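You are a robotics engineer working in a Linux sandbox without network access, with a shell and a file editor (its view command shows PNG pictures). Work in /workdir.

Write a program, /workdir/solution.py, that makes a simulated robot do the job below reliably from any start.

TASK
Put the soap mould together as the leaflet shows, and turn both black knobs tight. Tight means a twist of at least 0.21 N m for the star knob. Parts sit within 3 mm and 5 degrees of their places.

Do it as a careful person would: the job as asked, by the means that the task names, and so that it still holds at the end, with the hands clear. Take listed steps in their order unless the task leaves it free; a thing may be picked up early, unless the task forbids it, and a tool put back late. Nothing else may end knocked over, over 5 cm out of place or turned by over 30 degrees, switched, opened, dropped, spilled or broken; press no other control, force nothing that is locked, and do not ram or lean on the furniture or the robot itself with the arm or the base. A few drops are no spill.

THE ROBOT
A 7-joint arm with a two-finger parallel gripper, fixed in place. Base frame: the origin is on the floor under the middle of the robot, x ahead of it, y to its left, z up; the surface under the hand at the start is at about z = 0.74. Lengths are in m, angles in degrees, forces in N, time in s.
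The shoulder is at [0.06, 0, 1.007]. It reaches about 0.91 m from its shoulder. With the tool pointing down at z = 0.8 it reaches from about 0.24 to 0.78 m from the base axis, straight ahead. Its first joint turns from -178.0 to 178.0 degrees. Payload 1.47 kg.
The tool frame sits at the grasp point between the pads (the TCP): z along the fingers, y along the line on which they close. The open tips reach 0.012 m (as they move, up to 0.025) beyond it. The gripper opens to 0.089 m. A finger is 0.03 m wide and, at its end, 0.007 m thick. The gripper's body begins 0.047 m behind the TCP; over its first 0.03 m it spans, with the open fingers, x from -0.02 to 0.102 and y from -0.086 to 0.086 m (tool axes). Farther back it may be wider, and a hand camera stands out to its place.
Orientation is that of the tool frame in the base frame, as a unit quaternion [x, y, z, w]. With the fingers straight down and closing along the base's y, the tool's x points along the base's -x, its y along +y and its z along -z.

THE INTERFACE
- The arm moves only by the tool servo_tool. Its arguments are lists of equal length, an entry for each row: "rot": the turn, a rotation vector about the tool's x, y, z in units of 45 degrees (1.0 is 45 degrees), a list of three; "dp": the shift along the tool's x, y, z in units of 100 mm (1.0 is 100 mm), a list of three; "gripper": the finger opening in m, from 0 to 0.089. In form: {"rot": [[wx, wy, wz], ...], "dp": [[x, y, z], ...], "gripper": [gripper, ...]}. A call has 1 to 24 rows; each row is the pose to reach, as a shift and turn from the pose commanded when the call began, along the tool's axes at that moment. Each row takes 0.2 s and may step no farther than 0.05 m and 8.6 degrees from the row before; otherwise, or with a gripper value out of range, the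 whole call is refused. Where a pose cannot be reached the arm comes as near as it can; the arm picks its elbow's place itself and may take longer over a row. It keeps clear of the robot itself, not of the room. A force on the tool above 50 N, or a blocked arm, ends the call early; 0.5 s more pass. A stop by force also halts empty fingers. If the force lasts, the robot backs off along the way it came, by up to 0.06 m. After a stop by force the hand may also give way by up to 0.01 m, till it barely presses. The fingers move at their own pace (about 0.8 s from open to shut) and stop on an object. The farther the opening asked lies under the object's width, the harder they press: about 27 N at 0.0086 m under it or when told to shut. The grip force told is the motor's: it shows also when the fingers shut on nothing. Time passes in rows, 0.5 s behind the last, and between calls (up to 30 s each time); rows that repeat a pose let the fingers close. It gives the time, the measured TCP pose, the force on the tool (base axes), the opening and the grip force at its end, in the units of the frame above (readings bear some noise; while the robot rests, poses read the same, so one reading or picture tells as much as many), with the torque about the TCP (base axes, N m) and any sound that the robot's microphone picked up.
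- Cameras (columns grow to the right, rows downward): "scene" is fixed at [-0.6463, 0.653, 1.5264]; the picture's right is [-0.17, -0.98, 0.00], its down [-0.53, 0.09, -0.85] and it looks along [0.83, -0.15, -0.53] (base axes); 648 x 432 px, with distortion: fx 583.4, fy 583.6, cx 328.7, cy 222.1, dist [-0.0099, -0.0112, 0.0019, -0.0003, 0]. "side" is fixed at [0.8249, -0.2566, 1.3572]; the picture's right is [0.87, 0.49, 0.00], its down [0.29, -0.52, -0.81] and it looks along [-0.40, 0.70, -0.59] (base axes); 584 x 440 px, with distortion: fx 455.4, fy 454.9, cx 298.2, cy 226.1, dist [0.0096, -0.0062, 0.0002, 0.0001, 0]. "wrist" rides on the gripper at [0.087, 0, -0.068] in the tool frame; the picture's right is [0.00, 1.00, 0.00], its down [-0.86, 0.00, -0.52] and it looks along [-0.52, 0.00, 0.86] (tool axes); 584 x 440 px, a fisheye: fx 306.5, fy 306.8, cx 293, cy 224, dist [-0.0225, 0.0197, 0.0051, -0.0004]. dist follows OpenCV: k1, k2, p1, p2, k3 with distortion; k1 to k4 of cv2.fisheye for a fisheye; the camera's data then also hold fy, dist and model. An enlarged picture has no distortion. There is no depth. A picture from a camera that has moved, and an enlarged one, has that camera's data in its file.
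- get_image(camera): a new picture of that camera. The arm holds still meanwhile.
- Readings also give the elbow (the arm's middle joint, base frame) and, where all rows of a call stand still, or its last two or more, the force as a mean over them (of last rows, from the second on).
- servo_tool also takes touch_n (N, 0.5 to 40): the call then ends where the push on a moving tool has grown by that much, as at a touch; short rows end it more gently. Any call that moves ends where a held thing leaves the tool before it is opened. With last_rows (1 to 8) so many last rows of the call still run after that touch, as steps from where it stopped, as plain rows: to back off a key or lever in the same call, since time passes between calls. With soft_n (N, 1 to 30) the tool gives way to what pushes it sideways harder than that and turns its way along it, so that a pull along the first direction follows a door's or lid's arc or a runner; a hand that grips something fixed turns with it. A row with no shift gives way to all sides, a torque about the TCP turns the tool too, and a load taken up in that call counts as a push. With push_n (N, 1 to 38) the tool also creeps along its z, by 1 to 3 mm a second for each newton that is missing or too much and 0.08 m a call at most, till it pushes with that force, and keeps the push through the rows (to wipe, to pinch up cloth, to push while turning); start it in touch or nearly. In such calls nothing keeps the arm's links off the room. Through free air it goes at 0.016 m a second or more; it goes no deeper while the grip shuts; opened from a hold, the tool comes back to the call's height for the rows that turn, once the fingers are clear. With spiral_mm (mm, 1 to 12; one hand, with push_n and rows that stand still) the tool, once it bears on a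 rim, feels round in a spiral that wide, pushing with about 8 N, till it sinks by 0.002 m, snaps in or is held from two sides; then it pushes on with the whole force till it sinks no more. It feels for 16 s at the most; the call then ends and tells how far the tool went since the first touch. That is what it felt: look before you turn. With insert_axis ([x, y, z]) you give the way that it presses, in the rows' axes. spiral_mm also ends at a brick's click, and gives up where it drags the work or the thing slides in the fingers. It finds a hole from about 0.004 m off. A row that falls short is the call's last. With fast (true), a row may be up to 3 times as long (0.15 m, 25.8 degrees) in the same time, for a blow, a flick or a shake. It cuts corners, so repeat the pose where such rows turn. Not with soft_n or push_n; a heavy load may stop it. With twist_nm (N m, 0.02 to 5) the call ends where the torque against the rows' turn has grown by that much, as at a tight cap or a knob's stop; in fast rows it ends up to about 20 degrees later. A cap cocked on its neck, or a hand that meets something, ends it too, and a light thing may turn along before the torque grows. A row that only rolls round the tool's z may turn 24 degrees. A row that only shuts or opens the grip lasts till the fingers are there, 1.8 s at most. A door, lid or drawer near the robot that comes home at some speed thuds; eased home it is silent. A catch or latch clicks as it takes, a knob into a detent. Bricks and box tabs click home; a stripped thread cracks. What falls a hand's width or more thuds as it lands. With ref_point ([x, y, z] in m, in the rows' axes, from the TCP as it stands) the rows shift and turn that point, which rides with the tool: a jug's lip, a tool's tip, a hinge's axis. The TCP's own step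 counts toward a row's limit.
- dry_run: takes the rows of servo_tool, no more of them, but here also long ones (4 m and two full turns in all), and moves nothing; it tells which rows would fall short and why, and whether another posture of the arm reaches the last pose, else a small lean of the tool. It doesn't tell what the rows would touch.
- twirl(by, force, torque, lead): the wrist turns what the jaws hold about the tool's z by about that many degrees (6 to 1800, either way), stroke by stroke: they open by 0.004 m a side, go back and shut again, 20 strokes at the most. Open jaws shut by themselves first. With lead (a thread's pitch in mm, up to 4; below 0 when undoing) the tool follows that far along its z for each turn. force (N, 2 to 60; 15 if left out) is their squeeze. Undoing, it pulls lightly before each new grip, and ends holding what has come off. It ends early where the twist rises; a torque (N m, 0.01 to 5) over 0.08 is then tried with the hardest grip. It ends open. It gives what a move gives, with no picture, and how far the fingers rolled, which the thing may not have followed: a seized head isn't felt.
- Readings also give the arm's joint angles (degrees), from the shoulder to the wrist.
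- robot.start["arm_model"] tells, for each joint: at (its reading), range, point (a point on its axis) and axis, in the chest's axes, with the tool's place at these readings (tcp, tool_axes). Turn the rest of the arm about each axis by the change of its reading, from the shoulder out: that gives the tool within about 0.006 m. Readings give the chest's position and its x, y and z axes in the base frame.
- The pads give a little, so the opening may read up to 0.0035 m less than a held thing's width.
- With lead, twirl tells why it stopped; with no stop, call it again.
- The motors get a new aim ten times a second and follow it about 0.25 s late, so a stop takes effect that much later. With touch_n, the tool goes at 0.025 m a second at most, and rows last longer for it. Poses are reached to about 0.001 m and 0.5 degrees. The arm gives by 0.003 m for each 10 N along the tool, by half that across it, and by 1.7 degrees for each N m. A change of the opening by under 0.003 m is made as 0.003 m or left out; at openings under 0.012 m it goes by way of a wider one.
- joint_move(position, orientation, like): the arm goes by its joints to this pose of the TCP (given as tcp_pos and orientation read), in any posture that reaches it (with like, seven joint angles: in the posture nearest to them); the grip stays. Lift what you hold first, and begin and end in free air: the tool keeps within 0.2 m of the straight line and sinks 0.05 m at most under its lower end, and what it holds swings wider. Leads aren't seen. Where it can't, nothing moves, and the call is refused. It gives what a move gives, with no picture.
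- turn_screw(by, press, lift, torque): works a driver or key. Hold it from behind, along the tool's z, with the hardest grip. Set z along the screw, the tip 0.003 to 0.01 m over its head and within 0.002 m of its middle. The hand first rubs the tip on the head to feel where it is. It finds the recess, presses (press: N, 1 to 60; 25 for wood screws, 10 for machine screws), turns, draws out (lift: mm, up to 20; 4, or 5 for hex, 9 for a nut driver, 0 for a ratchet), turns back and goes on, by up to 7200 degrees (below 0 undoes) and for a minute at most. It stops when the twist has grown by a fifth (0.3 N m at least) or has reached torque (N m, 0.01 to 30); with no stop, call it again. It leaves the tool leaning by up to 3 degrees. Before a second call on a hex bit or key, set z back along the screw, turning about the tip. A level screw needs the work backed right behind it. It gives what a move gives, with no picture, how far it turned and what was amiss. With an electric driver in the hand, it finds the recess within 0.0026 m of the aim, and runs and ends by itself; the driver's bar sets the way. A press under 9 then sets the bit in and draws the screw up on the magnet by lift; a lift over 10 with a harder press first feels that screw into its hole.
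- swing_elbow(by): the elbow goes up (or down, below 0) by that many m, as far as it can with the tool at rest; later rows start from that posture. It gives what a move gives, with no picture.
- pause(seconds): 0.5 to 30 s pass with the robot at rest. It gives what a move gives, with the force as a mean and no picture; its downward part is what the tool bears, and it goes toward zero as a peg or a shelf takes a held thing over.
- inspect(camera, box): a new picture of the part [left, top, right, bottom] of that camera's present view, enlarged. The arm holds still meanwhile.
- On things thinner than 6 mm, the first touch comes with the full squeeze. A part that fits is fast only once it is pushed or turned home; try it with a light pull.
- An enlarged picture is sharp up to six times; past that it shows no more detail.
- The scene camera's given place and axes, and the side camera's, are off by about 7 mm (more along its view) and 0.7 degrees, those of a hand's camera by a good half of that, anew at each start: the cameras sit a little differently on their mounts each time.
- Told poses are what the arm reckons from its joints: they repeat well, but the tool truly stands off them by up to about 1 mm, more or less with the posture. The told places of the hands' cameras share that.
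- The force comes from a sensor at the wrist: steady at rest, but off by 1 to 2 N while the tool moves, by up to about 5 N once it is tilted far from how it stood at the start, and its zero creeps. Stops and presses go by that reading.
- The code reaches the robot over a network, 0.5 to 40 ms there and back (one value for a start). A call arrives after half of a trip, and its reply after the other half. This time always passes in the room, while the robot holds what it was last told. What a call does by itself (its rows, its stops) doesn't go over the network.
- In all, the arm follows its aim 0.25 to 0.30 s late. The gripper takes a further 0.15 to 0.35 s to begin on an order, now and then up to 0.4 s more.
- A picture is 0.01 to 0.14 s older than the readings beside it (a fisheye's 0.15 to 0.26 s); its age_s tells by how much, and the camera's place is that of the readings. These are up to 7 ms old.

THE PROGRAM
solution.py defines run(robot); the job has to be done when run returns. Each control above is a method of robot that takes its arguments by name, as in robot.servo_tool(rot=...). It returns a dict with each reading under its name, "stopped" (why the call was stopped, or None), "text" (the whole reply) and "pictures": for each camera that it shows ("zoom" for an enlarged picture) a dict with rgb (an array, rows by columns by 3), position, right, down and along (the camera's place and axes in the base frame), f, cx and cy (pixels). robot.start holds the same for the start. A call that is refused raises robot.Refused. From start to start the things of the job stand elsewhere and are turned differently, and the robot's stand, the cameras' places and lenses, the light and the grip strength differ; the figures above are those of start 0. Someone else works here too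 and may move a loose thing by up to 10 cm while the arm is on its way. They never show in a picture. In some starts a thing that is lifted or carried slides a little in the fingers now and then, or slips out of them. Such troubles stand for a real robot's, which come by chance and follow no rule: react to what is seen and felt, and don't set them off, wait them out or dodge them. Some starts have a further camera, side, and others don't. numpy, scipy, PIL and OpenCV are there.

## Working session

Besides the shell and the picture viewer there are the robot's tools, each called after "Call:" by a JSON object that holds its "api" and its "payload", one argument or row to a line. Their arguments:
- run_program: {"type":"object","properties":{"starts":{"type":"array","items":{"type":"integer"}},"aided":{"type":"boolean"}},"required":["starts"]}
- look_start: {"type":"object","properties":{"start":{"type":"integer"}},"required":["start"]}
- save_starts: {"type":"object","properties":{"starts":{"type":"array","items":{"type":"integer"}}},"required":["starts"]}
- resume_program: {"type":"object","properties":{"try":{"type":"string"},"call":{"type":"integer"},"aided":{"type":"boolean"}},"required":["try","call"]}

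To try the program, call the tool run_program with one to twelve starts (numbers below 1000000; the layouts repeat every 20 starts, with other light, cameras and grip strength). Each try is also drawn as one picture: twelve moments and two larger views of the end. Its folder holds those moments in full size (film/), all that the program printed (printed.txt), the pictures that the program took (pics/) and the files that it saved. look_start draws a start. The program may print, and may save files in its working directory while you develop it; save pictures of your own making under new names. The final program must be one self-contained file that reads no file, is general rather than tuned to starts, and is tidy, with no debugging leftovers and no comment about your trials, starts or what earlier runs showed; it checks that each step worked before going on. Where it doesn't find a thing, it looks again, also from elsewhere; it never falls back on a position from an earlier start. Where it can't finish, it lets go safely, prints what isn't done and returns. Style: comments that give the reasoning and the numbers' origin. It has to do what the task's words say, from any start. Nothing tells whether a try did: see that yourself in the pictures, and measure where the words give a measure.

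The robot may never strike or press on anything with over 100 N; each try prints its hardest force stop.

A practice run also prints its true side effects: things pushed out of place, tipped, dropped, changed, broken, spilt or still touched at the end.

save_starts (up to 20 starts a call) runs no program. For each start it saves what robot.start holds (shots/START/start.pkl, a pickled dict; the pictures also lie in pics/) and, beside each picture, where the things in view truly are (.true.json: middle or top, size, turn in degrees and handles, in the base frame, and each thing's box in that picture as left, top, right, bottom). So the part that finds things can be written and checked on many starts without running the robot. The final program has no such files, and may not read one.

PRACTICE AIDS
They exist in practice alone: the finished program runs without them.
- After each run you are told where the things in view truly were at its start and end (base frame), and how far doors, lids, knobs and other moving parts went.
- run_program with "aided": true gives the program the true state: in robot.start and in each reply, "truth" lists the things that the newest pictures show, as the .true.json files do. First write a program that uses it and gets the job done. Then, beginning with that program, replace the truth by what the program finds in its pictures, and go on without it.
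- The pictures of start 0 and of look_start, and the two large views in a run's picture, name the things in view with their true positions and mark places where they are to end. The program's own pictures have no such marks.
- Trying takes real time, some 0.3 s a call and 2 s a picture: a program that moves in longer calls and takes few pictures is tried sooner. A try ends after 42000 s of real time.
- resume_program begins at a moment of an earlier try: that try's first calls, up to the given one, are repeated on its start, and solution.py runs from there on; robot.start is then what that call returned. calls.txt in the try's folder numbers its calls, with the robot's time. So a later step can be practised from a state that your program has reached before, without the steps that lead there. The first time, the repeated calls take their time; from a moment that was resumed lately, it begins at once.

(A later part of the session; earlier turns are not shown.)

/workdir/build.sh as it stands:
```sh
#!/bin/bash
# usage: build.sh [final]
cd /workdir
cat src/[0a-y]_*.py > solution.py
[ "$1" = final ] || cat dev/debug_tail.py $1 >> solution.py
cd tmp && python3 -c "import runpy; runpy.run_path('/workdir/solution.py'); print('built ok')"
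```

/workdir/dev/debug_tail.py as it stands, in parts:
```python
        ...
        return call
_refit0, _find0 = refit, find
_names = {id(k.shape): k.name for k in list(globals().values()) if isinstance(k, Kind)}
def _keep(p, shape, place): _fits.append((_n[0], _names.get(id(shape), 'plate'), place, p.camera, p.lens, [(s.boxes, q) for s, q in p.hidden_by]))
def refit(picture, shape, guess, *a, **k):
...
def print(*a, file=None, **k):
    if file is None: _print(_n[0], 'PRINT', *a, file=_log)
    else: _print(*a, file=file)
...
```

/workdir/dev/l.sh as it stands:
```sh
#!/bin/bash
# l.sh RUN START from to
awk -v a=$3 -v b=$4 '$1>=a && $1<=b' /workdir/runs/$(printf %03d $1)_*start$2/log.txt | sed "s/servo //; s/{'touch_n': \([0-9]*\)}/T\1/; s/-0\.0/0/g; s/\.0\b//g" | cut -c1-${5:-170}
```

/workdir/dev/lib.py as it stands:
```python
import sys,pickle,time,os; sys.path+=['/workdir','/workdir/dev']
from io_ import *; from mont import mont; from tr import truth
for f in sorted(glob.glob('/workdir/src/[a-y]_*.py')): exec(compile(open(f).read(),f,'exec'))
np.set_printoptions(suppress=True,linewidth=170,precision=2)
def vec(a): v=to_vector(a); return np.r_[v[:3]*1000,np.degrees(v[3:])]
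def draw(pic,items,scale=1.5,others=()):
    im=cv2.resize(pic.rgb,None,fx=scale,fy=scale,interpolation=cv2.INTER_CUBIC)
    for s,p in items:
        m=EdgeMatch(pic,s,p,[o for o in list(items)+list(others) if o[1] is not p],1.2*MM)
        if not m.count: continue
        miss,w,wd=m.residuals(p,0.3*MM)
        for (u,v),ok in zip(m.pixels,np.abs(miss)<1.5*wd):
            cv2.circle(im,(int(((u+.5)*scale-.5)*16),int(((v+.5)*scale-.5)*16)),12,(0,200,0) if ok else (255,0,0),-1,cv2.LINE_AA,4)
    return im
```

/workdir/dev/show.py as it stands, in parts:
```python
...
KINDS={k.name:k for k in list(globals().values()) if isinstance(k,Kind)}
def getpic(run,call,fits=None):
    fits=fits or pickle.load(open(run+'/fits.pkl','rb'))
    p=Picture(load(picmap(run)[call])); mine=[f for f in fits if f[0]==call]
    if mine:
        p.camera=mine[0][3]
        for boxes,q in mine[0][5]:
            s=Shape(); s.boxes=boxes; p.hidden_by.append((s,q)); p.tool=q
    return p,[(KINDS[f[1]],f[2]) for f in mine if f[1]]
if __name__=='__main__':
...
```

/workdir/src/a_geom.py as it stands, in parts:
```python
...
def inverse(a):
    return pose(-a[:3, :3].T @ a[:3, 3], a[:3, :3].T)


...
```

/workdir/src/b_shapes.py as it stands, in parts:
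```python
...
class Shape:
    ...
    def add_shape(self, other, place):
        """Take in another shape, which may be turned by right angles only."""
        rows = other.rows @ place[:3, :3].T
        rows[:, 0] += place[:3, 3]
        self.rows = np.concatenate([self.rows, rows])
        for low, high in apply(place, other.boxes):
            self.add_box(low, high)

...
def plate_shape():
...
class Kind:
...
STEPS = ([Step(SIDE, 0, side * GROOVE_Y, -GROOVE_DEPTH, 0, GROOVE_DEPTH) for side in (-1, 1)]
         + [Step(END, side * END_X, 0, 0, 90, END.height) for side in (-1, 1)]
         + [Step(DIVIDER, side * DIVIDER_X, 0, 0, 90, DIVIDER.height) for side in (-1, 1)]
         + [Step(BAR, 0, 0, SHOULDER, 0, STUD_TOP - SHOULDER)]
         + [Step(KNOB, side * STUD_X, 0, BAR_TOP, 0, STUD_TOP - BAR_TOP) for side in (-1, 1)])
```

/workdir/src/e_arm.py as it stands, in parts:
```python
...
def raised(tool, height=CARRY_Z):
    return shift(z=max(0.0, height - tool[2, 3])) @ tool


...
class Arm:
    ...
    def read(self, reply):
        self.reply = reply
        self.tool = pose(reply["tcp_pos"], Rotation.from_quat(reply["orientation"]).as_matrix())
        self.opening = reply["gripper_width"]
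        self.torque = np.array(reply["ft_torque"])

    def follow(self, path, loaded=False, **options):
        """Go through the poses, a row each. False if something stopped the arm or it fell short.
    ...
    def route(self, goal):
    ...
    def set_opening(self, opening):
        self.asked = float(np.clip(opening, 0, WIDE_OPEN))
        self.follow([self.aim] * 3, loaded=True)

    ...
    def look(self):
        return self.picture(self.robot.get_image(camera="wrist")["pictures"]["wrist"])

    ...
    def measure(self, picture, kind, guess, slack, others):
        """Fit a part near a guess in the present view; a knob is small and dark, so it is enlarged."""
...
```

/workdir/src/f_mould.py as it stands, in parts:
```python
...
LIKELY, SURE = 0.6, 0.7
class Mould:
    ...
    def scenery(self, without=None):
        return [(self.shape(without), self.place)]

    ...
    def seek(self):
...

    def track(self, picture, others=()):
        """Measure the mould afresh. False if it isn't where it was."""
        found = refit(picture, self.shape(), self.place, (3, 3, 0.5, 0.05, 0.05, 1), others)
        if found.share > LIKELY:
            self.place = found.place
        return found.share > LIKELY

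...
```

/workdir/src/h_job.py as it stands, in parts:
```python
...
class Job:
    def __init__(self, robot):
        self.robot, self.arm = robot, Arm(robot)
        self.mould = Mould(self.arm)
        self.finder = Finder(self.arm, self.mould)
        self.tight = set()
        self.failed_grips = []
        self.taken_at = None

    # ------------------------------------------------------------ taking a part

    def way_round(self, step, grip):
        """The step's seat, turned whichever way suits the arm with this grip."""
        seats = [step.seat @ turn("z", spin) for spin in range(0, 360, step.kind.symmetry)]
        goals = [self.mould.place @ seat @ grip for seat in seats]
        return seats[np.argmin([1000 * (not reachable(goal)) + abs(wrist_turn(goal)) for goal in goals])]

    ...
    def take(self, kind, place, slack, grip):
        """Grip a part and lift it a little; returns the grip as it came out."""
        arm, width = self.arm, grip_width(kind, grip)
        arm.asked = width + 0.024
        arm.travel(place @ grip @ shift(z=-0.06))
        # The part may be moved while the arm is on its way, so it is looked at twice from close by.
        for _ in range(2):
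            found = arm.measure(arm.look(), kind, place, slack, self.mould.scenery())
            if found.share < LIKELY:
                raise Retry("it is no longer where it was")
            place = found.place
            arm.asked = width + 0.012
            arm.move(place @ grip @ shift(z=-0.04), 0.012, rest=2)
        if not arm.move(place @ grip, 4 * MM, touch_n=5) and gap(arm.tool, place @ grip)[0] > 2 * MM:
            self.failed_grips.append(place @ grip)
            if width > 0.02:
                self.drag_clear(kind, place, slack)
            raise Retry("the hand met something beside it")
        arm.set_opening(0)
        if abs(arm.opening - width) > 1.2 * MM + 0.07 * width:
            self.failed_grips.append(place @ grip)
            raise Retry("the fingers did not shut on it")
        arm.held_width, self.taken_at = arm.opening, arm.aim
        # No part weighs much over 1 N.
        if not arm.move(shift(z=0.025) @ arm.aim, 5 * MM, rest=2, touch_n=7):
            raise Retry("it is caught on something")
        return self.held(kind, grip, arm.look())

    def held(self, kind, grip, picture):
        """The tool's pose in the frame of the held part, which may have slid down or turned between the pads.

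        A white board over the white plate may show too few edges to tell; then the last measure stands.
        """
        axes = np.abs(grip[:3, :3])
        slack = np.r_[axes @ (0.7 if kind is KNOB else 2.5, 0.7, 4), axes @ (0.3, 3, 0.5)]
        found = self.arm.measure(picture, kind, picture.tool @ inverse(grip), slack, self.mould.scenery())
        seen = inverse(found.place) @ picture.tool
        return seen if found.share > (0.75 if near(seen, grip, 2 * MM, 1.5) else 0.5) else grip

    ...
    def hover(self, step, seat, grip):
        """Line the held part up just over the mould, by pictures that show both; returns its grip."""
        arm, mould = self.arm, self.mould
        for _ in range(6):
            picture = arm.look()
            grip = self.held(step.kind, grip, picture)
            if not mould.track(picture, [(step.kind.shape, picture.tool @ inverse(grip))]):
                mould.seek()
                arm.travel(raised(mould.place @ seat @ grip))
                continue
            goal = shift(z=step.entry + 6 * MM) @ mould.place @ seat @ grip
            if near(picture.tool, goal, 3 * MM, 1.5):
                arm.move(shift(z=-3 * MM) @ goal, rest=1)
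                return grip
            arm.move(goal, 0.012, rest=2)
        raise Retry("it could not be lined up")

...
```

```bash
cd /workdir && python3 - <<'E'
p='src/h_job.py'; s=open(p).read()
s=s.replace("""        self.taken_at = None

""","""        self.taken_at = self.taken_by = None  # the tool's pose at the last pick: in the room, and on the part

""")
s=s.replace("arm.held_width, self.taken_at = arm.opening, arm.aim","arm.held_width, self.taken_at, self.taken_by = arm.opening, arm.aim, grip")
s=s.replace("""        A white board over the white plate may show too few edges to tell; then the last measure stands.
""","""        A board is seen edge on, so fits that built on each other would creep: each starts from the
        grip as it was taken. Where white on white shows too few edges, the last measure stands.
""")
s=s.replace("""        found = self.arm.measure(picture, kind, picture.tool @ inverse(grip), slack, self.mould.scenery())
""","""        found = self.arm.measure(picture, kind, picture.tool @ inverse(self.taken_by), slack, self.mould.scenery())
""")
s=s.replace("""        arm, mould = self.arm, self.mould
        for _ in range(6):
            picture = arm.look()
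            grip = self.held(step.kind, grip, picture)
            if not mould.track(picture, [(step.kind.shape, picture.tool @ inverse(grip))]):
                mould.seek()
""","""        arm, mould, enough = self.arm, self.mould, LIKELY
        for _ in range(6):
            picture = arm.look()
            grip = self.held(step.kind, grip, picture)
            if not mould.track(picture, [(step.kind.shape, picture.tool @ inverse(grip))], enough):
                # Once another view has shown where the mould is, fewer edges will do in this one.
                mould.seek()
                enough = 0.45
""")
open(p,'w').write(s)
p='src/f_mould.py'; s=open(p).read()
s=s.replace("def track(self, picture, others=()):","def track(self, picture, others, enough=LIKELY):")
s=s.replace("""        if found.share > LIKELY:
            self.place = found.place
        return found.share > LIKELY""","""        if found.share > enough:
            self.place = found.place
        return found.share > enough""")
open(p,'w').write(s)
p='dev/debug_tail.py'; s=open(p).read()
s=s.replace("[(s.boxes, q) for s, q in p.hidden_by]))","[(s.boxes, q) for s, q in p.hidden_by], None if id(shape) in _names else dict(_job[0].mould.parts.items() and [(STEPS.index(k), v) for k, v in _job[0].mould.parts.items()])))")
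s=s.replace("_refit0, _find0 = refit, find","_job = []; _init0 = Job.__init__\ndef _init(self, robot): _job.append(self); _init0(self, robot)\nJob.__init__ = _init\n_refit0, _find0 = refit, find")
open(p,'w').write(s)
p='dev/show.py'; s=open(p).read()
s=s.replace("    return p,[(KINDS[f[1]],f[2]) for f in mine if f[1]]","""    def kind(f):
        if len(f)<7 or not f[6]: return KINDS[f[1]]
        sh=plate_shape()
        for i,seat in f[6].items(): sh.add_shape(STEPS[i].kind.shape,seat)
        return Kind('mould',(250,150,0),lambda s:sh,any_colour)
    return p,[(kind(f),f[2]) for f in mine if f[1]]""")
open(p,'w').write(s)
E
cat > dev/drop_tail.py <<'E'

# dev: let go of one part somewhere on its carry, to practise the recovery
import zlib as _z
_plan = {}
_WHICH = [0, 1, 2, 3, 4, 5]
_insert0 = Job.insert
def _insert(self, step, grip):
    if not _plan:
        rng = np.random.default_rng(_z.crc32(self.robot.start['pictures']['wrist']['rgb'].tobytes()))
        _plan.update(step=int(rng.choice(_WHICH)), at=rng.uniform(0.1, 1), done=False)
    if STEPS.index(step) == _plan['step'] and not _plan['done']:
        _plan['done'] = True
        arm = self.arm
        path = arm.route(raised(self.mould.place @ self.way_round(step, grip) @ grip))
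        arm.follow(path[:max(1, int(_plan['at'] * len(path)))])
        print('NOTE drop', step.kind.name, _plan)
        arm.set_opening(arm.opening + 0.004); arm.asked = 0.0
    _insert0(self, step, grip)
Job.insert = _insert
_left0 = Job.left_to_do
Job.left_to_do = lambda self: [s for s in _left0(self) if not _plan or STEPS.index(s) <= _plan['step'] + (_plan['step'] in (0, 2, 4, 7))]
E
./build.sh dev/drop_tail.py
```

```text
built ok
```

Call:
{"api": "run_program", "payload": {
  "starts": [2,3,4,7,8,9],
  "aided": true
}}

```text
start 2: the program ran to its end; ended at 208 s after 118 calls; force stops 0; side effects: none; picture: runs/014_start2/film.png
truly, at the start (base frame, m): soap mould plate middle [0.352, 0.515, 0.789], turned -44.0 degrees; mould side board middle [0.078, 0.752, 0.775], turned 48.0 degrees; mould end board middle [0.505, 0.356, 0.772], turned 43.0 degrees; mould divider middle [0.543, 0.315, 0.772], turned 43.0 degrees; mould side board middle [0.13, 0.705, 0.775], turned 48.0 degrees; mould end board middle [0.581, 0.274, 0.772], turned 43.0 degrees; mould divider middle [0.619, 0.233, 0.772], turned 43.0 degrees; wooden clamp bar middle [0.186, 0.655, 0.759], turned 48.0 degrees; star knob middle [0.434, 0.241, 0.754], turned -47.0 degrees; star knob middle [0.502, 0.168, 0.754], turned -47.0 degrees; second soap mould tray middle [0.526, 0.259, 0.749], turned -47.0 degrees; soap mould leaflet middle [0.594, 0.697, 0.873], turned -52.0 degrees
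truly, at the end (base frame, m): soap mould plate middle [0.352, 0.515, 0.789], turned -44.0 degrees; mould side board middle [0.388, 0.553, 0.782], turned 136.0 degrees; mould end board middle [0.428, 0.465, 0.818], turned 38.0 degrees; mould divider middle [0.543, 0.315, 0.772], turned 43.0 degrees; mould side board middle [0.315, 0.478, 0.782], turned 136.0 degrees; mould end board middle [0.581, 0.274, 0.772], turned 43.0 degrees; mould divider middle [0.619, 0.233, 0.772], turned 43.0 degrees; wooden clamp bar middle [0.186, 0.655, 0.759], turned 48.0 degrees; star knob middle [0.434, 0.241, 0.754], turned -47.0 degrees; star knob middle [0.502, 0.168, 0.754], turned -47.0 degrees

start 3: the program ran to its end; ended at 148 s after 89 calls; force stops 0; side effects: none; picture: runs/014_start3/film.png
truly, at the start (base frame, m): soap mould plate middle [0.489, -0.061, 0.789], turned -170.0 degrees; mould side board middle [0.48, 0.37, 0.775], turned 0.0 degrees; mould end board middle [0.53, -0.21, 0.772], turned 0.0 degrees; mould divider middle [0.53, -0.266, 0.772], turned 0.0 degrees; mould side board middle [0.48, 0.3, 0.775], turned 0.0 degrees; mould end board middle [0.53, -0.322, 0.772], turned 0.0 degrees; mould divider middle [0.53, -0.378, 0.772], turned 0.0 degrees; wooden clamp bar middle [0.387, 0.165, 0.758], turned -148.0 degrees; star knob middle [0.4, -0.245, 0.754], turned -90.0 degrees; star knob middle [0.4, -0.345, 0.754], turned -90.0 degrees; second soap mould tray middle [0.48, -0.295, 0.749], turned -90.0 degrees; soap mould leaflet middle [0.78, 0.0, 0.873], turned -90.0 degrees
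truly, at the end (base frame, m): soap mould plate middle [0.489, -0.061, 0.789], turned -170.0 degrees; mould side board middle [0.481, -0.017, 0.782], turned 10.0 degrees; mould end board middle [0.53, -0.21, 0.772], turned 0.0 degrees; mould divider middle [0.53, -0.266, 0.772], turned 0.0 degrees; mould side board middle [0.498, -0.105, 0.782], turned 10.0 degrees; mould end board middle [0.53, -0.322, 0.772], turned 0.0 degrees; mould divider middle [0.53, -0.378, 0.772], turned 0.0 degrees; wooden clamp bar middle [0.387, 0.165, 0.758], turned -148.0 degrees; star knob middle [0.4, -0.245, 0.754], turned -90.0 degrees; star knob middle [0.4, -0.345, 0.754], turned -90.0 degrees; soap mould leaflet middle [0.78, 0.0, 0.873], turned -90.0 degrees; second soap mould tray middle [0.48, -0.295, 0.749], turned -90.0 degrees; first soap mould tray middle [0.48, 0.295, 0.749], turned -90.0 degrees

start 4: the program ran to its end; ended at 1024 s after 517 calls; force stops 0; side effects: none; picture: runs/014_start4/film.png
truly, at the start (base frame, m): soap mould plate middle [0.441, 0.36, 0.789], turned -153.0 degrees; mould side board middle [0.141, 0.586, 0.775], turned 54.0 degrees; mould end board middle [0.619, 0.185, 0.772], turned 34.0 degrees; mould divider middle [0.65, 0.138, 0.772], turned 34.0 degrees; mould side board middle [0.198, 0.545, 0.775], turned 54.0 degrees; mould end board middle [0.681, 0.091, 0.772], turned 34.0 degrees; mould divider middle [0.712, 0.045, 0.772], turned 34.0 degrees; wooden clamp bar middle [0.253, 0.44, 0.759], turned -121.0 degrees; star knob middle [0.53, 0.083, 0.754], turned -56.0 degrees; star knob middle [0.585, 0.0, 0.754], turned -56.0 degrees; first soap mould tray middle [0.202, 0.542, 0.749], turned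 -36.0 degrees
truly, at the end (base frame, m): soap mould plate middle [0.456, 0.338, 0.789], turned -140.0 degrees; mould side board middle [0.485, 0.304, 0.782], turned 40.0 degrees; mould end board middle [0.52, 0.392, 0.785], turned 130.0 degrees; mould divider middle [0.164, 0.566, 0.81], turned -56.0 degrees; mould side board middle [0.427, 0.373, 0.782], turned 40.0 degrees; mould end board middle [0.393, 0.286, 0.785], turned 130.0 degrees; mould divider middle [0.435, 0.321, 0.785], turned 130.0 degrees; wooden clamp bar middle [0.253, 0.44, 0.759], turned -121.0 degrees; star knob middle [0.53, 0.083, 0.754], turned -56.0 degrees; star knob middle [0.585, 0.0, 0.754], turned -56.0 degrees; soap mould leaflet middle [0.683, 0.537, 0.873], turned -36.0 degrees; first soap mould tray middle [0.202, 0.542, 0.749], turned -36.0 degrees; second soap mould tray middle [0.624, 0.086, 0.749], turned -56.0 degrees
truly, parts that move: gift box lid turns from 0 (shut) to 115 (open) degrees: 110 at the start, 110 to 110 on the way, 110 at the end

start 7: the program ran to its end; ended at 294 s after 180 calls; force stops 0; side effects: none; picture: runs/014_start7/film.png
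truly, at the start (base frame, m): soap mould plate middle [0.32, 0.399, 0.789], turned -95.0 degrees; mould side board middle [0.073, 0.729, 0.775], turned 36.0 degrees; mould end board middle [0.495, 0.249, 0.772], turned 45.0 degrees; mould divider middle [0.534, 0.21, 0.772], turned 45.0 degrees; mould side board middle [0.114, 0.673, 0.775], turned 36.0 degrees; mould end board middle [0.574, 0.17, 0.772], turned 45.0 degrees; mould divider middle [0.614, 0.131, 0.772], turned 45.0 degrees; wooden clamp bar middle [0.115, 0.569, 0.759], turned 28.0 degrees; star knob middle [0.428, 0.133, 0.754], turned -45.0 degrees; star knob middle [0.499, 0.062, 0.754], turned -45.0 degrees; second soap mould tray middle [0.52, 0.154, 0.749], turned -45.0 degrees
truly, at the end (base frame, m): soap mould plate middle [0.32, 0.399, 0.789], turned -95.0 degrees; mould side board middle [0.275, 0.404, 0.782], turned 85.0 degrees; mould end board middle [0.313, 0.317, 0.785], turned -5.0 degrees; mould divider middle [0.317, 0.372, 0.786], turned -5.0 degrees; mould side board middle [0.365, 0.396, 0.782], turned 85.0 degrees; mould end board middle [0.328, 0.482, 0.785], turned -5.0 degrees; mould divider middle [0.322, 0.427, 0.785], turned -5.0 degrees; wooden clamp bar middle [0.115, 0.569, 0.759], turned 28.0 degrees; star knob middle [0.427, 0.133, 0.754], turned -45.0 degrees; star knob middle [0.498, 0.063, 0.754], turned -45.0 degrees; soap mould leaflet middle [0.62, 0.523, 0.873], turned -37.0 degrees; second soap mould tray middle [0.519, 0.155, 0.749], turned -45.0 degrees; first soap mould tray middle [0.117, 0.669, 0.749], turned -54.0 degrees
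truly, parts that move: gift box lid turns from 0 (shut) to 115 (open) degrees: 110 at the start, 110 to 110 on the way, 110 at the end

start 8: the program ran to its end; ended at 227 s after 133 calls; force stops 0; side effects: none; picture: runs/014_start8/film.png
truly, at the start (base frame, m): soap mould plate middle [0.506, 0.037, 0.789], turned -7.0 degrees; mould side board middle [0.515, 0.375, 0.775], turned 2.0 degrees; mould end board middle [0.493, -0.243, 0.772], turned 19.0 degrees; mould divider middle [0.511, -0.296, 0.772], turned 19.0 degrees; mould side board middle [0.518, 0.305, 0.775], turned 2.0 degrees; mould end board middle [0.529, -0.349, 0.772], turned 19.0 degrees; mould divider middle [0.548, -0.402, 0.772], turned 19.0 degrees; wooden clamp bar middle [0.485, 0.183, 0.759], turned -169.0 degrees; star knob middle [0.381, -0.319, 0.754], turned -71.0 degrees; star knob middle [0.414, -0.413, 0.754], turned -71.0 degrees; second soap mould tray middle [0.473, -0.34, 0.749], turned -71.0 degrees; yellow t-shirt middle [0.46, -0.686, 0.775], its own corners (two of the hem, then the upper outer ends) [[0.455, -0.767, 0.742], [0.437, -0.691, 0.741], [0.558, -0.67, 0.741], [0.387, -0.747, 0.743]], the middle of its top edge [0.513, -0.594, 0.742], 17% lying open
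truly, at the end (base frame, m): soap mould plate middle [0.506, 0.037, 0.789], turned -7.0 degrees; mould side board middle [0.501, -0.007, 0.782], turned -7.0 degrees; mould end board middle [0.589, 0.028, 0.785], turned 84.0 degrees; mould divider middle [0.511, -0.296, 0.772], turned 19.0 degrees; mould side board middle [0.511, 0.082, 0.782], turned -7.0 degrees; mould end board middle [0.424, 0.047, 0.785], turned 84.0 degrees; mould divider middle [0.548, -0.402, 0.772], turned 19.0 degrees; wooden clamp bar middle [0.485, 0.183, 0.759], turned -169.0 degrees; star knob middle [0.381, -0.319, 0.754], turned -71.0 degrees; star knob middle [0.414, -0.413, 0.754], turned -71.0 degrees; first soap mould tray middle [0.518, 0.3, 0.749], turned -88.0 degrees; soap mould leaflet middle [0.813, 0.025, 0.873], turned -91.0 degrees; second soap mould tray middle [0.473, -0.34, 0.749], turned -71.0 degrees

start 9: the program ran to its end; ended at 177 s after 105 calls; force stops 0; side effects: none; picture: runs/014_start9/film.png
truly, at the start (base frame, m): soap mould plate middle [0.404, 0.264, 0.789], turned 0.0 degrees; mould side board middle [0.183, 0.615, 0.775], turned 37.0 degrees; mould end board middle [0.622, 0.151, 0.772], turned 52.0 degrees; mould divider middle [0.666, 0.117, 0.772], turned 52.0 degrees; mould side board middle [0.225, 0.559, 0.775], turned 37.0 degrees; mould end board middle [0.71, 0.083, 0.772], turned 52.0 degrees; mould divider middle [0.755, 0.049, 0.772], turned 52.0 degrees; wooden clamp bar middle [0.27, 0.499, 0.759], turned 37.0 degrees; star knob middle [0.57, 0.027, 0.754], turned -38.0 degrees; star knob middle [0.649, -0.034, 0.754], turned -38.0 degrees; soap mould leaflet middle [0.723, 0.463, 0.873],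 turned -35.0 degrees; second soap mould tray middle [0.658, 0.06, 0.749], turned -38.0 degrees; first soap mould tray middle [0.228, 0.555, 0.749], turned -53.0 degrees
truly, at the end (base frame, m): soap mould plate middle [0.404, 0.264, 0.789], turned 0.0 degrees; mould side board middle [0.405, 0.22, 0.782], turned 0.0 degrees; mould end board middle [0.322, 0.264, 0.785], turned 90.0 degrees; mould divider middle [0.666, 0.117, 0.772], turned 52.0 degrees; mould side board middle [0.404, 0.31, 0.782], turned 0.0 degrees; mould end board middle [0.487, 0.266, 0.785], turned 90.0 degrees; mould divider middle [0.755, 0.049, 0.772], turned 52.0 degrees; wooden clamp bar middle [0.27, 0.499, 0.759], turned 37.0 degrees; star knob middle [0.57, 0.027, 0.754], turned -38.0 degrees; star knob middle [0.649, -0.034, 0.754], turned -38.0 degrees; second soap mould tray middle [0.659, 0.06, 0.749], turned -38.0 degrees; first soap mould tray middle [0.228, 0.555, 0.749], turned -53.0 degrees; soap mould leaflet middle [0.723, 0.463, 0.873], turned -35.0 degrees
```

```bash
cd /workdir; python3 dev/sum.py 14 22 | cut -c1-200; ls runs/014_start2/film | head -20
```

```text
014_start2 NOT DONE puts 11 low: chec:moul=0.45@79
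   71 PRINT NOTE drop end board 
   73 PRINT Trouble with the end board: it slipped out of the fingers.
   118 PRINT Stopped, as the plate is not in sight. Not done: end board, end board.
014_start3 DONE puts 13 low: chec:side=0.34@37
   29 PRINT NOTE drop side board 
   30 M _insert servo 3  t54 [502.1 -71.6 925.2] F [0.1 0.1 -0.4] Tz0.0 w13.6 g0 j8/-18 !! heard: thud
   31 PRINT Trouble with the side board: it slipped out of the fingers.
014_start4 NOT DONE puts 311111 low: chec:moul=0.22@203 chec:side=0.7@219 chec:end =0.67@219 sear:divi=0.21@240 take:divi=0.53@506 chec:divi=0.12@513
   143 PRINT NOTE drop divider 
   145 PRINT Trouble with the divider: it slipped out of the fingers.
   179 M stand_up servo 20  t311 [171.9 549.0 851.0] F [0.1 0.9 -1.0] Tz0.1 w54.8 g28 j9/-162 !! the wrist leant on something, up to 54 N | hardest press of base, trunk or arm so far: 54 N | stopped i
   180 M stand_up servo 1  t312 [172.1 549.2 850.9] F [0.1 1.0 -0.9] Tz0.1 w54.8 g28 j9/-162 !! hardest press of base, trunk or arm so far: 54 N
   181 M stand_up servo 3  t313 [172.1 549.2 850.9] F [0.2 1.0 -0.7] Tz0.12 w70.8 g0 j9/-162 !! hardest press of base, trunk or arm so far: 54 N
   182 M stand_up servo 6  t315 [204.2 499.2 852.2] F [0.1 1.2 -0.7] Tz0.11 w70.8 g0 j6/-162 !! the wrist leant on something, up to 12 N | hardest press of base, trunk or arm so far: 54 N
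   183 M take servo 24  t322 [117.0 512.3 1025.2] F [0.1 0.0 0.7] Tz0.02 w28.8 g0 j86/-61 !! the wrist leant on something, up to 6 N | hardest press of base, trunk or arm so far: 54 N
   184 M take servo 13  t325 [90.2 516.2 868.7] F [0.4 -0.7 0.3] Tz0.11 w28.8 g0 j27/-28 !! hardest press of base, trunk or arm so far: 54 N
   186 M take servo 5  t327 [108.6 529.1 843.9] F [0.5 -0.9 0.6] Tz0.14 w16.8 g0 j25/-27 !! hardest press of base, trunk or arm so far: 54 N
   188 M take servo 3  t328 [106.9 529.1 844.3] F [0.5 -0.9 0.8] Tz0.15 w16.8 g0 j25/-28 !! hardest press of base, trunk or arm so far: 54 N
   189 M take servo 11  t331 [138.3 549.1 826.4] F [0.4 -1.0 0.8] Tz0.13 w16.8 g0 j22/-28 !! hardest press of base, trunk or arm so far: 54 N
   190 M take servo 3  t333 [138.3 549.1 826.7] F [0.4 -0.9 0.6] Tz0.14 w4.8 g26 j22/-28 !! hardest press of base, trunk or arm so far: 54 N
   191 M take servo 7  t335 [137.8 549.1 851.9] F [0.6 -0.9 0.3] Tz0.13 w4.8 g26 j23/-31 !! hardest press of base, trunk or arm so far: 54 N
   193 M insert<_insert servo 24  t340 [332.8 451.4 1024.8] F [0.1 0.5 -0.1] Tz0.0 w4.8 g26 j89/-176 !! out of reach, approached as far as the arm can: row 20 (row 20: joint 6, 7 at its end (1 is at t
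   195 M insert<_insert servo 14  t341 [333.8 450.1 1022.7] F [0.0 0.6 0.1] Tz0.0 w4.8 g26 j89/-175 !! out of reach, approached as far as the arm can: row 2 (row 2: joint 6, 7 at its end (1 is at the 
   195 PRINT Trouble with the divider: the arm was held up on its way.
   196 M withdraw servo 23  t346 [138.0 548.5 871.3] F [0.5 -0.8 0.1] Tz0.13 w4.8 g26 j33/-35 !! hardest press of base, trunk or arm so far: 54 N
   198 M withdraw servo 1  t352 [137.7 549.0 826.7] F [0.6 -0.6 0.9] Tz0.12 w4.8 g26 j27/-30 !! hardest press of base, trunk or arm so far: 54 N
   199 M withdraw servo 3  t353 [137.8 549.0 826.7] F [0.5 -0.8 0.9] Tz0.13 w10.0 g0 j27/-30 !! hardest press of base, trunk or arm so far: 54 N
   200 M withdraw servo 7  t355 [107.6 528.7 843.3] F [0.3 -0.9 0.7] Tz0.12 w10.0 g0 j26/-28 !! hardest press of base, trunk or arm so far: 54 N
   202 M check servo 22  t361 [434.8 353.7 947.8] F [0.0 0.2 -0.1] Tz0.0 w88.8 g0 j47/-160 !! hardest press of base, trunk or arm so far: 54 N
   204 M seek<check servo 7  t364 [391.2 313.4 1028.6] F [-0.4 -0.1 0.5] Tz0.0 w88.4 g0 j80/-157 !! hardest press of base, trunk or arm so far: 54 N
014_start7 DONE puts 311111 low: chec:divi=0.19@126
   118 PRINT NOTE drop divider 
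   120 PRINT Trouble with the divider: it slipped out of the fingers.
014_start8 DONE puts 1311 low: chec:end =0.14@107
   97 PRINT NOTE drop end board 
   98 M _insert servo 3  t162 [471.9 -90.8 925.2] F [0.1 -0.1 -0.6] Tz0.01 w13.9 g0 j-9/-71 !! heard: thud
   99 PRINT Trouble with the end board: it slipped out of the fingers.
014_start9 DONE puts 131 low:
   97 PRINT NOTE drop end board 
   99 PRINT Trouble with the end board: it slipped out of the fingers.
00_0s.png
01_13s.png
02_28s.png
03_45s.png
04_63s.png
05_77s.png
06_96s.png
07_112s.png
08_134s.png
09_160s.png
10_180s.png
11_208s.png
```

```bash
cd /workdir; dev/l.sh 14 4 143 196 260 | sed 's/hardest press of base, trunk or arm so far: 54 N//' | grep -v 'find hints<search_at divider *$' | cut -c1-240
```

```text
143 M _insert 12  t239 [511.3 321.5 924.7] F [-0.1 -0.1 -0.2] Tz0 w4.8 g27 j13/-58 
143 PRINT NOTE drop divider {'step': 5, 'at': 0.7045672263924738, 'done': True}
144 M _insert 3  t240 [511.2 321.8 924.7] F [-0.2 0 0] Tz0.01 w8 g0 j14/-58 
145 M insert<_insert 7  t242 [463 381.3 924.9] F [-0.2 0.2 0] Tz0 w0 g23 j19/-69 
145 PRINT Trouble with the divider: it slipped out of the fingers.
146 M withdraw 1  t243 [463 381.3 925] F [-0.2 0.1 -0.1] Tz0 w0 g23 j19/-69 
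147 M withdraw 3  t244 [463 381.3 925] F [-0.2 0.2 0] Tz0 w4 g0 j19/-69 
148 M withdraw 7  t246 [462.8 381.5 964.9] F [-0.1 0 0] Tz0 w4 g0 j19/-70 
149   TRUE mould divider [522 261 753] 96 87
149   fit track<check mould 0.82 n1689 d [-0.3 -0.3 -0.3 0 0 0] @ [441.5 360.5 757.5] 27.4
149   fit shows_seated<check side board 0.83 n236 d [0.2 -0.1 0.2 -0.3 0 0.1] @ [462.4 320.7 782.1] 27.5
149   fit shows_seated<check side board 0.82 n236 d [0.1 0 -0.2 -0.1 0 0.1] @ [420.9 400.6 781.6] 27.6
149   fit shows_seated<check end board 0.80 n120 d [-0.1 -0.7 -1.1 -0.1 0.1 0] @ [368.2 322.4 784] 117.4
149   fit shows_seated<check end board 0.75 n140 d [0.2 -0.9 -0.6 0.2 -0.1 0.1] @ [516.2 399.5 784.2] 117.5
149   fit shows_seated<check divider 0.74 n138 d [0.5 -0.5 -0.1 0.2 0 0] @ [417.2 348.5 784.9] 117.4
149   fit shows_seated<check divider 0.21 n129 d [0.1 -0.1 0 0 0 0] @ [466.2 373.5 785] 117.4
150 M check 15  t252 [434.8 353.5 949.2] F [-0.2 0.1 0.1] Tz0.01 w88.8 g0 j14/1 
151   fit track<check mould 0.81 n1667 d [-0.1 0.2 -0.5 0 0 0] @ [441.4 360.7 757] 27.4
151   fit shows_seated<check divider 0.20 n127 d [-1.2 -0.5 -0.3 0.1 -0.1 0.1] @ [467 372.6 784.1] 117.5
152 M check 14  t256 [445.3 351.8 948.8] F [-0.1 0.2 0.1] Tz0.01 w88.8 g0 j18/-73 
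153   fit track<check mould 0.84 n1634 d [0.3 -0.1 0.1 0 0 0] @ [441.7 360.7 757.1] 27.4
153   fit shows_seated<check divider 0.22 n121 d [0.4 0.1 0 -0.1 0 0] @ [466 373.8 784.6] 117.3
154 M check 23  t262 [432.7 365.4 948.9] F [0.1 -0.1 0.1] Tz0 w88.8 g0 j10/77 
155   fit track<check mould 0.79 n1577 d [-0.2 0.3 -0.1 0 0 0.1] @ [441.3 360.9 757] 27.4
155   fit shows_seated<check divider 0.36 n123 d [0.3 -0.5 0 0.3 -0.1 -0.4] @ [466.2 374.2 784.4] 117
156 M search_at<search 16  t267 [412.5 333.2 1050] F [0.1 0.1 0.2] Tz0.01 w88.8 g0 j1/-0 
157   find hints<search_at divider 0.41 n64[407.8 372.1 785]118/5
157   find hints<search_at divider 0.80 n100[419.3 355.1 808.7]118/6
157   find hints<search_at divider 0.98 n226[522.8 259.2 747.4]-84/91
157   find hints<search_at divider 0.90 n262[521.8 261 753.3]-84/88
157   find hints<search_at divider 0.62 n261[518.9 265.2 786.1]-84/93
157   find hints<search_at divider 0.54 n249[513.6 293.3 815.1]-84/90
158 M search_at<search 10  t272 [533.4 237.1 927] F [0.5 -0.4 0.3] Tz0.02 w88.8 g0 j-6/-1 
159   fit search_at<search divider 0.92 n273 d [-2.2 4.9 0.9 -5 0.2 -1.5] @ [521.6 260.9 752.4] -83.8
160 M bare_spot<stand_up 19  t277 [131.7 518 1066.1] F [-0.4 0.7 0.1] Tz01 w88.8 g0 j22/-3 
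162 M bare_spot<stand_up 23  t282 [612.8 81.4 1063.4] F [0.5 -0.7 0.6] Tz0.03 w88.8 g0 j-15/0 
164 M bare_spot<stand_up 6  t284 [642.6 39.3 1064.3] F [0.5 -0.9 0.3] Tz0.05 w88.8 g0 j-17/-1 
166 M take<stand_up 21  t289 [527.3 275.1 835] F [0.1 0.3 -0.1] Tz0.01 w78.8 g0 j-2/-77 
167   fit take<stand_up divider 0.90 n227 d [0 0.2 -0.4 0.8 0 -0.3] @ [522 260.8 752.6] -83.8
168 M take<stand_up 4  t290 [524.2 276.8 814.9] F [0.2 0.4 0.2] Tz0 w66.8 g0 j-2/-77 
169   fit take<stand_up divider 0.92 n225 d [0.6 -0.2 -0.1 0.2 0 0.1] @ [522.1 260.3 752.3] -83.8
170 M take<stand_up 3  t292 [524 276.8 815] F [-0.1 0.3 0.2] Tz0 w66.8 g0 j-2/-77 
171 M take<stand_up 10 T5 t294 [521.6 281.9 775.1] F [-0.1 0.2 0.2] Tz0.01 w66.8 g0 j-1/-78 
172 M take<stand_up 3  t296 [521.7 282 775.3] F [0 0.2 0.2] Tz0.01 w55.2 g28 j-1/-78 
173 M take<stand_up 8 T7 t298 [521.4 281.5 800.6] F [0.1 0.3 -0.3] Tz0.01 w55.2 g28 j-1/-77 
174   fit held<take divider 0.91 n202 d [0.4 0.6 -0.1 0.1 0 -0.5] @ [523 260.2 777.6] -83.9
175 M stand_up 24  t304 [181.4 553 1025.2] F [0.1 0.8 -0.9] Tz0.07 w55.2 g27 j11/-140 
176 M stand_up 7  t306 [180.6 551.9 864.5] F [0 1.1 -1.2] Tz0.06 w55.2 g28 j10/-160 
177   fit held<stand_up divider 0.88 n203 d [0.2 0.8 -0.2 0.1 0 -0.9] @ [170.2 568.1 839.3] 142.6
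178 M stand_up 1  t307 [180.2 551.7 854.7] F [-0.1 0.9 -1] Tz0.05 w55.2 g28 j10/-161 
179 M stand_up 20 T3 t311 [171.9 549 851] F [0.1 0.9 -1] Tz0.1 w54.8 g28 j9/-162 !! the wrist leant on something, up to 54 N |  | stopped in row 15: the arm was blocked (hand on something outside); the commanded 
180 M stand_up 1  t312 [172.1 549.2 850.9] F [0.1 1 -0.9] Tz0.1 w54.8 g28 j9/-162 !! 
181 M stand_up 3  t313 [172.1 549.2 850.9] F [0.2 1 -0.7] Tz0.12 w70.8 g0 j9/-162 !! 
182 M stand_up 6  t315 [204.2 499.2 852.2] F [0.1 1.2 -0.7] Tz0.11 w70.8 g0 j6/-162 !! the wrist leant on something, up to 12 N | 
183 M take 24  t322 [117 512.3 1025.2] F [0.1 0 0.7] Tz0.02 w28.8 g0 j86/-61 !! the wrist leant on something, up to 6 N | 
184 M take 13  t325 [90.2 516.2 868.7] F [0.4 -0.7 0.3] Tz0.11 w28.8 g0 j27/-28 !! 
185   TRUE soap mould plate [456 338 789] -140 0
185   TRUE mould side board [485 304 782] 40 0
185   TRUE mould end board [520 392 785] 130 0
185   TRUE mould divider [164 567 810] 124 90
185   TRUE mould side board [427 373 782] 40 0
185   TRUE mould end board [393 286 785] 130 0
185   TRUE mould divider [435 321 785] 130 0
185   fit take divider 0.98 n137 d [17.4 0.2 -3.1 0.5 -0.4 0.1] @ [164.3 566.8 809.1] 9.9
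186 M take 5  t327 [108.6 529.1 843.9] F [0.5 -0.9 0.6] Tz0.14 w16.8 g0 j25/-27 !! 
187   fit take divider 0.98 n137 d [0.4 -0.1 0.2 0.1 -0.1 0] @ [164.1 566.8 808.7] -17.5
188 M take 3  t328 [106.9 529.1 844.3] F [0.5 -0.9 0.8] Tz0.15 w16.8 g0 j25/-28 !! 
189 M take 11 T5 t331 [138.3 549.1 826.4] F [0.4 -1 0.8] Tz0.13 w16.8 g0 j22/-28 !! 
190 M take 3  t333 [138.3 549.1 826.7] F [0.4 -0.9 0.6] Tz0.14 w4.8 g26 j22/-28 !! 
191 M take 7 T7 t335 [137.8 549.1 851.9] F [0.6 -0.9 0.3] Tz0.13 w4.8 g26 j23/-31 !! 
192   fit held<take divider 0.97 n70 d [-1 0 0.5 -0.1 0 0] @ [163.8 566.2 834.2] -66.7
193 M insert<_insert 24  t340 [332.8 451.4 1024.8] F [0.1 0.5 -0.1] Tz0 w4.8 g26 j89/-176 !! out of reach, approached as far as the arm can: row 20 (row 20: joint 6, 7 at its end (1 is at the shoulder); short by 0.006 m and 2 degrees) | har
194 M insert<_insert swing 0 {'by': 0.3} t340 [332.5 451.5 1025.1] F [-0.1 0.4 0] Tz0 w4.8 g26 j89/-176 !! out of reach, approached as far as the arm can: row 1 | 
195 M insert<_insert 14  t341 [333.8 450.1 1022.7] F [0 0.6 0.1] Tz0 w4.8 g26 j89/-175 !! out of reach, approached as far as the arm can: row 2 (row 2: joint 6, 7 at its end (1 is at the shoulder); short by 0.015 m and 4 degrees) | hardest 
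195 PRINT Trouble with the divider: the arm was held up on its way.
196 M withdraw 23  t346 [138 548.5 871.3] F [0.5 -0.8 0.1] Tz0.13 w4.8 g26 j33/-35 !! 
```

View /workdir/runs/014_start4/film.png

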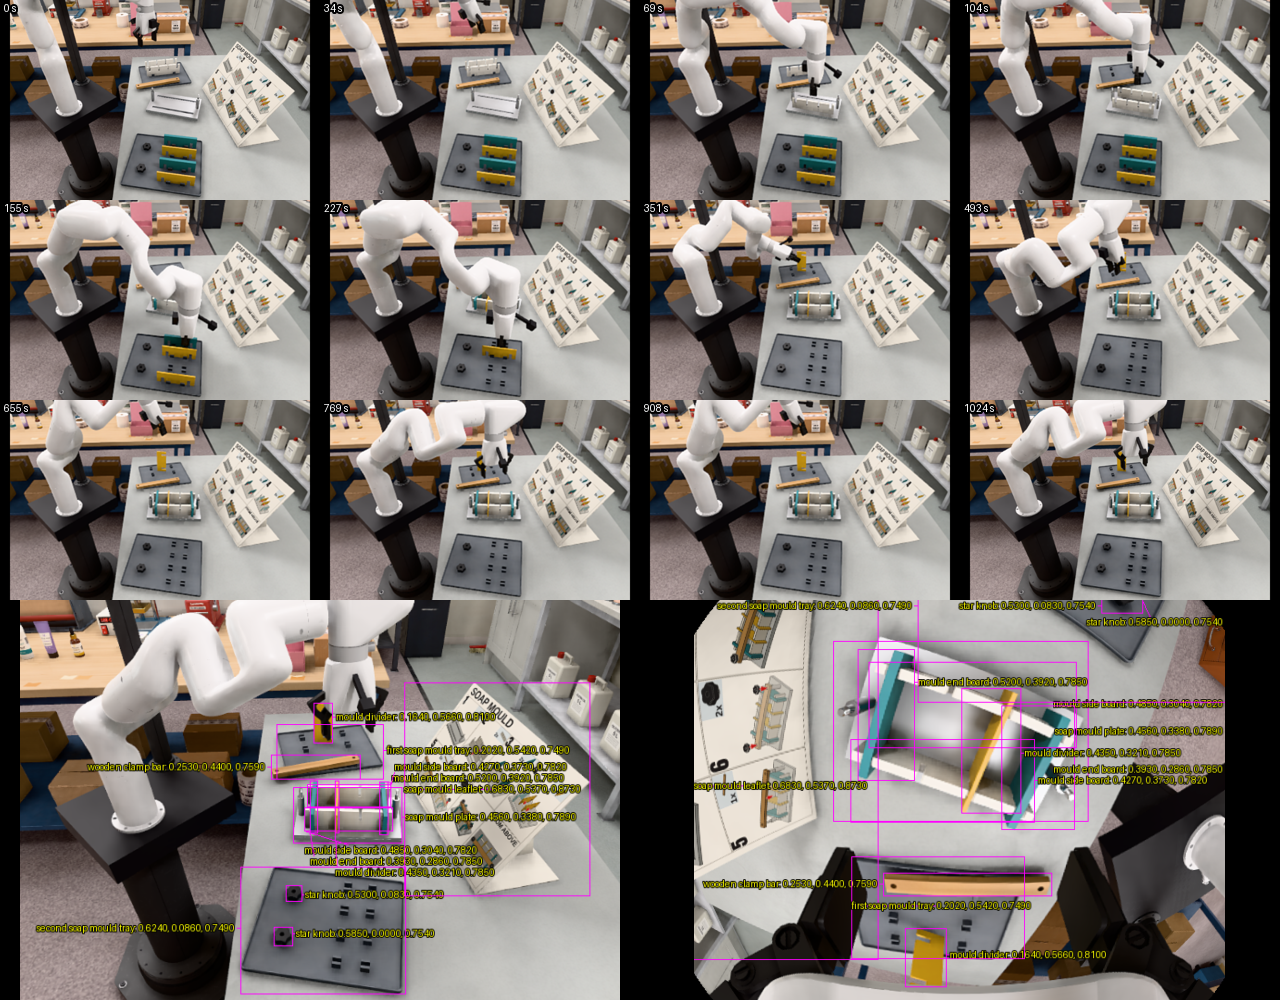

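```bash
cd /workdir && dev/l.sh 14 2 56 90 200 | grep -v ' M '; python3 dev/show.py runs/014_start2 2 640 77 79 81 83:raw; for s in 3 7 8 9; do grep -A60 'NOTE drop' runs/014_start$s/log.txt | grep TRUE | head -1; done
```

```text
59   TRUE mould side board [320 483 782] 136 0
59   fit track<check mould 0.81 n765 d [0.3 0.3 -0.5 0 0 0.1] @ [351.6 514.4 757.2] 135.7
59   fit shows_seated<check side board 0.86 n312 d [0.1 -0.3 -0.4 0.2 0.2 0] @ [320.2 482.5 781.1] 135.7
61   find hints<search_at end board 0.85 n225[504.4 356.6 771.6]43/1 0.77 n224[581 273.9 771.4]43/0
61   fit search_at<search end board 0.85 n224 d [0 0.1 -0.3 0.2 0 0] @ [504.4 356.6 771.4] 42.8
63   fit take end board 0.99 n140 d [-1.2 -1 0.3 -0.5 0 -0.1] @ [504.1 355.1 771.6] 42.6
65   fit take end board 0.96 n140 d [-0.1 0 -0.1 0 0 0] @ [504 355 771.5] 42.7
70   fit held<take end board 0.96 n98 d [0.1 0 0.5 0 0.2 -0.2] @ [503.9 355.3 796.7] 42.5
71 PRINT NOTE drop end board {'step': 2, 'at': 0.8650124017021801, 'done': True}
73 PRINT Trouble with the end board: it slipped out of the fingers.
77   TRUE mould side board [388 553 782] 136 16
77   TRUE mould end board [428 465 818] 38 36
77   TRUE mould side board [315 478 782] 136 16
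77   fit track<check mould 0.47 n1323 d [0.9 -0.2 -0.3 0 0 0.1] @ [351.1 515.2 757] 135.7
79   fit track<check mould 0.45 n1316 d [0.8 0 -0.1 0 0 0.1] @ [351 514.9 757.1] 135.7
81   find find_in<seek mould 0.49 n1550[351.5 514.8 756.3]136/1
83   find find_in<seek mould 0.47 n1531[351.1 514.8 757.2]136/1
84   find find_in<spots mould 0.50 n1539[355.7 515.2 756.8]135/1
85   find find_in<spots mould 0.37 n1407[202.2 598.4 760]41/0
87   find find_in<seek mould 0.36 n1390[563 237.5 757]42/1
89   TRUE yellow t-shirt [811 -18 775] None None
89   find find_in<seek mould 0.35 n1459[561.9 238.7 765]43/3
35   TRUE mould side board [495.0 -75.0 788.0] 8.0 0
124   TRUE mould divider [530.0 207.0 772.0] 45.0 0
103   TRUE mould end board [459.0 -116.0 767.0] 60.0 0
103   TRUE mould end board [487.0 266.0 785.0] 90.0 0
```

View /workdir/tmp/m.png

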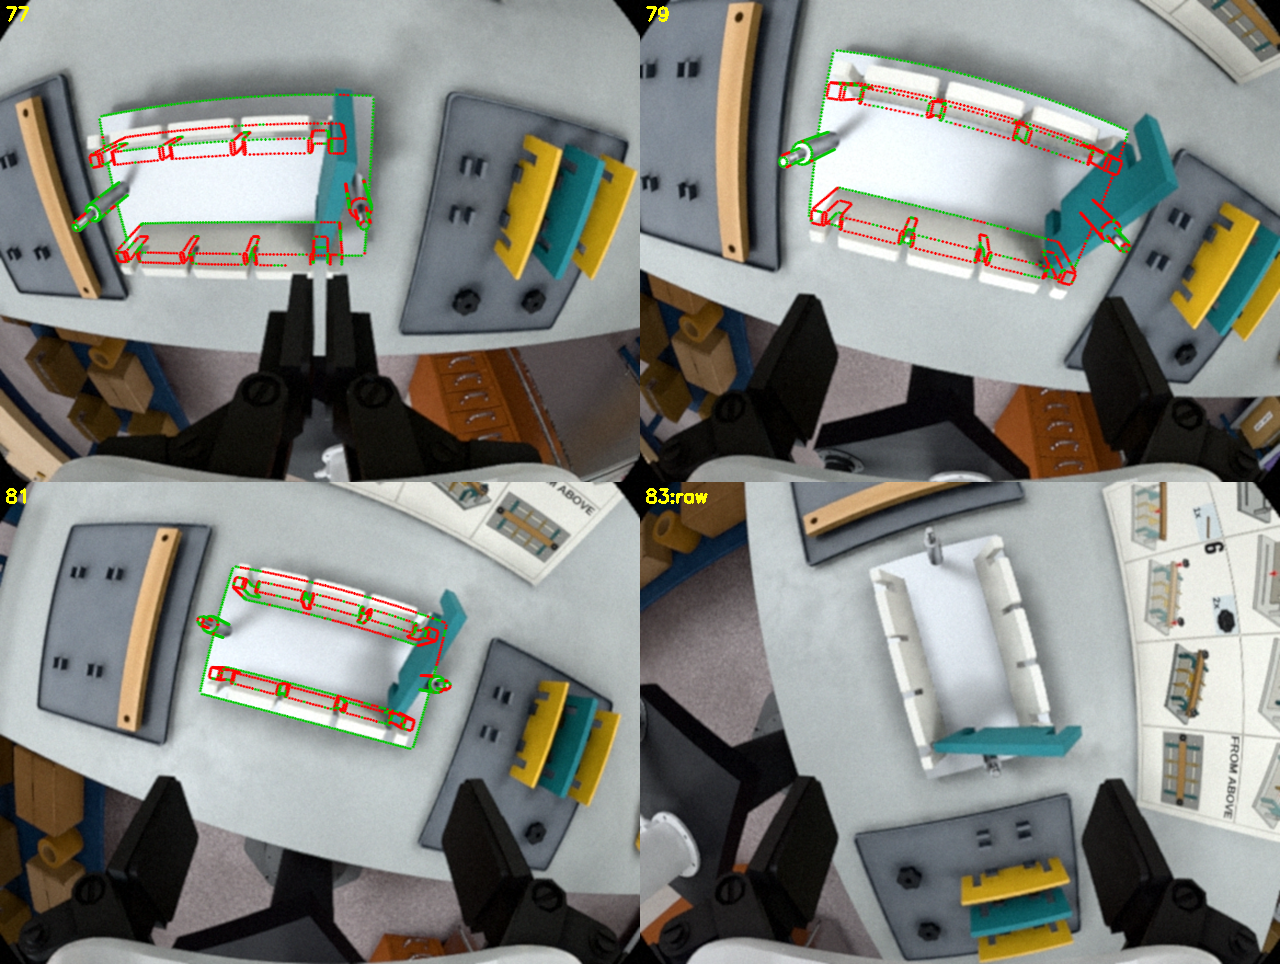

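```bash
cd /workdir
./build.sh
```

```text
built ok
```

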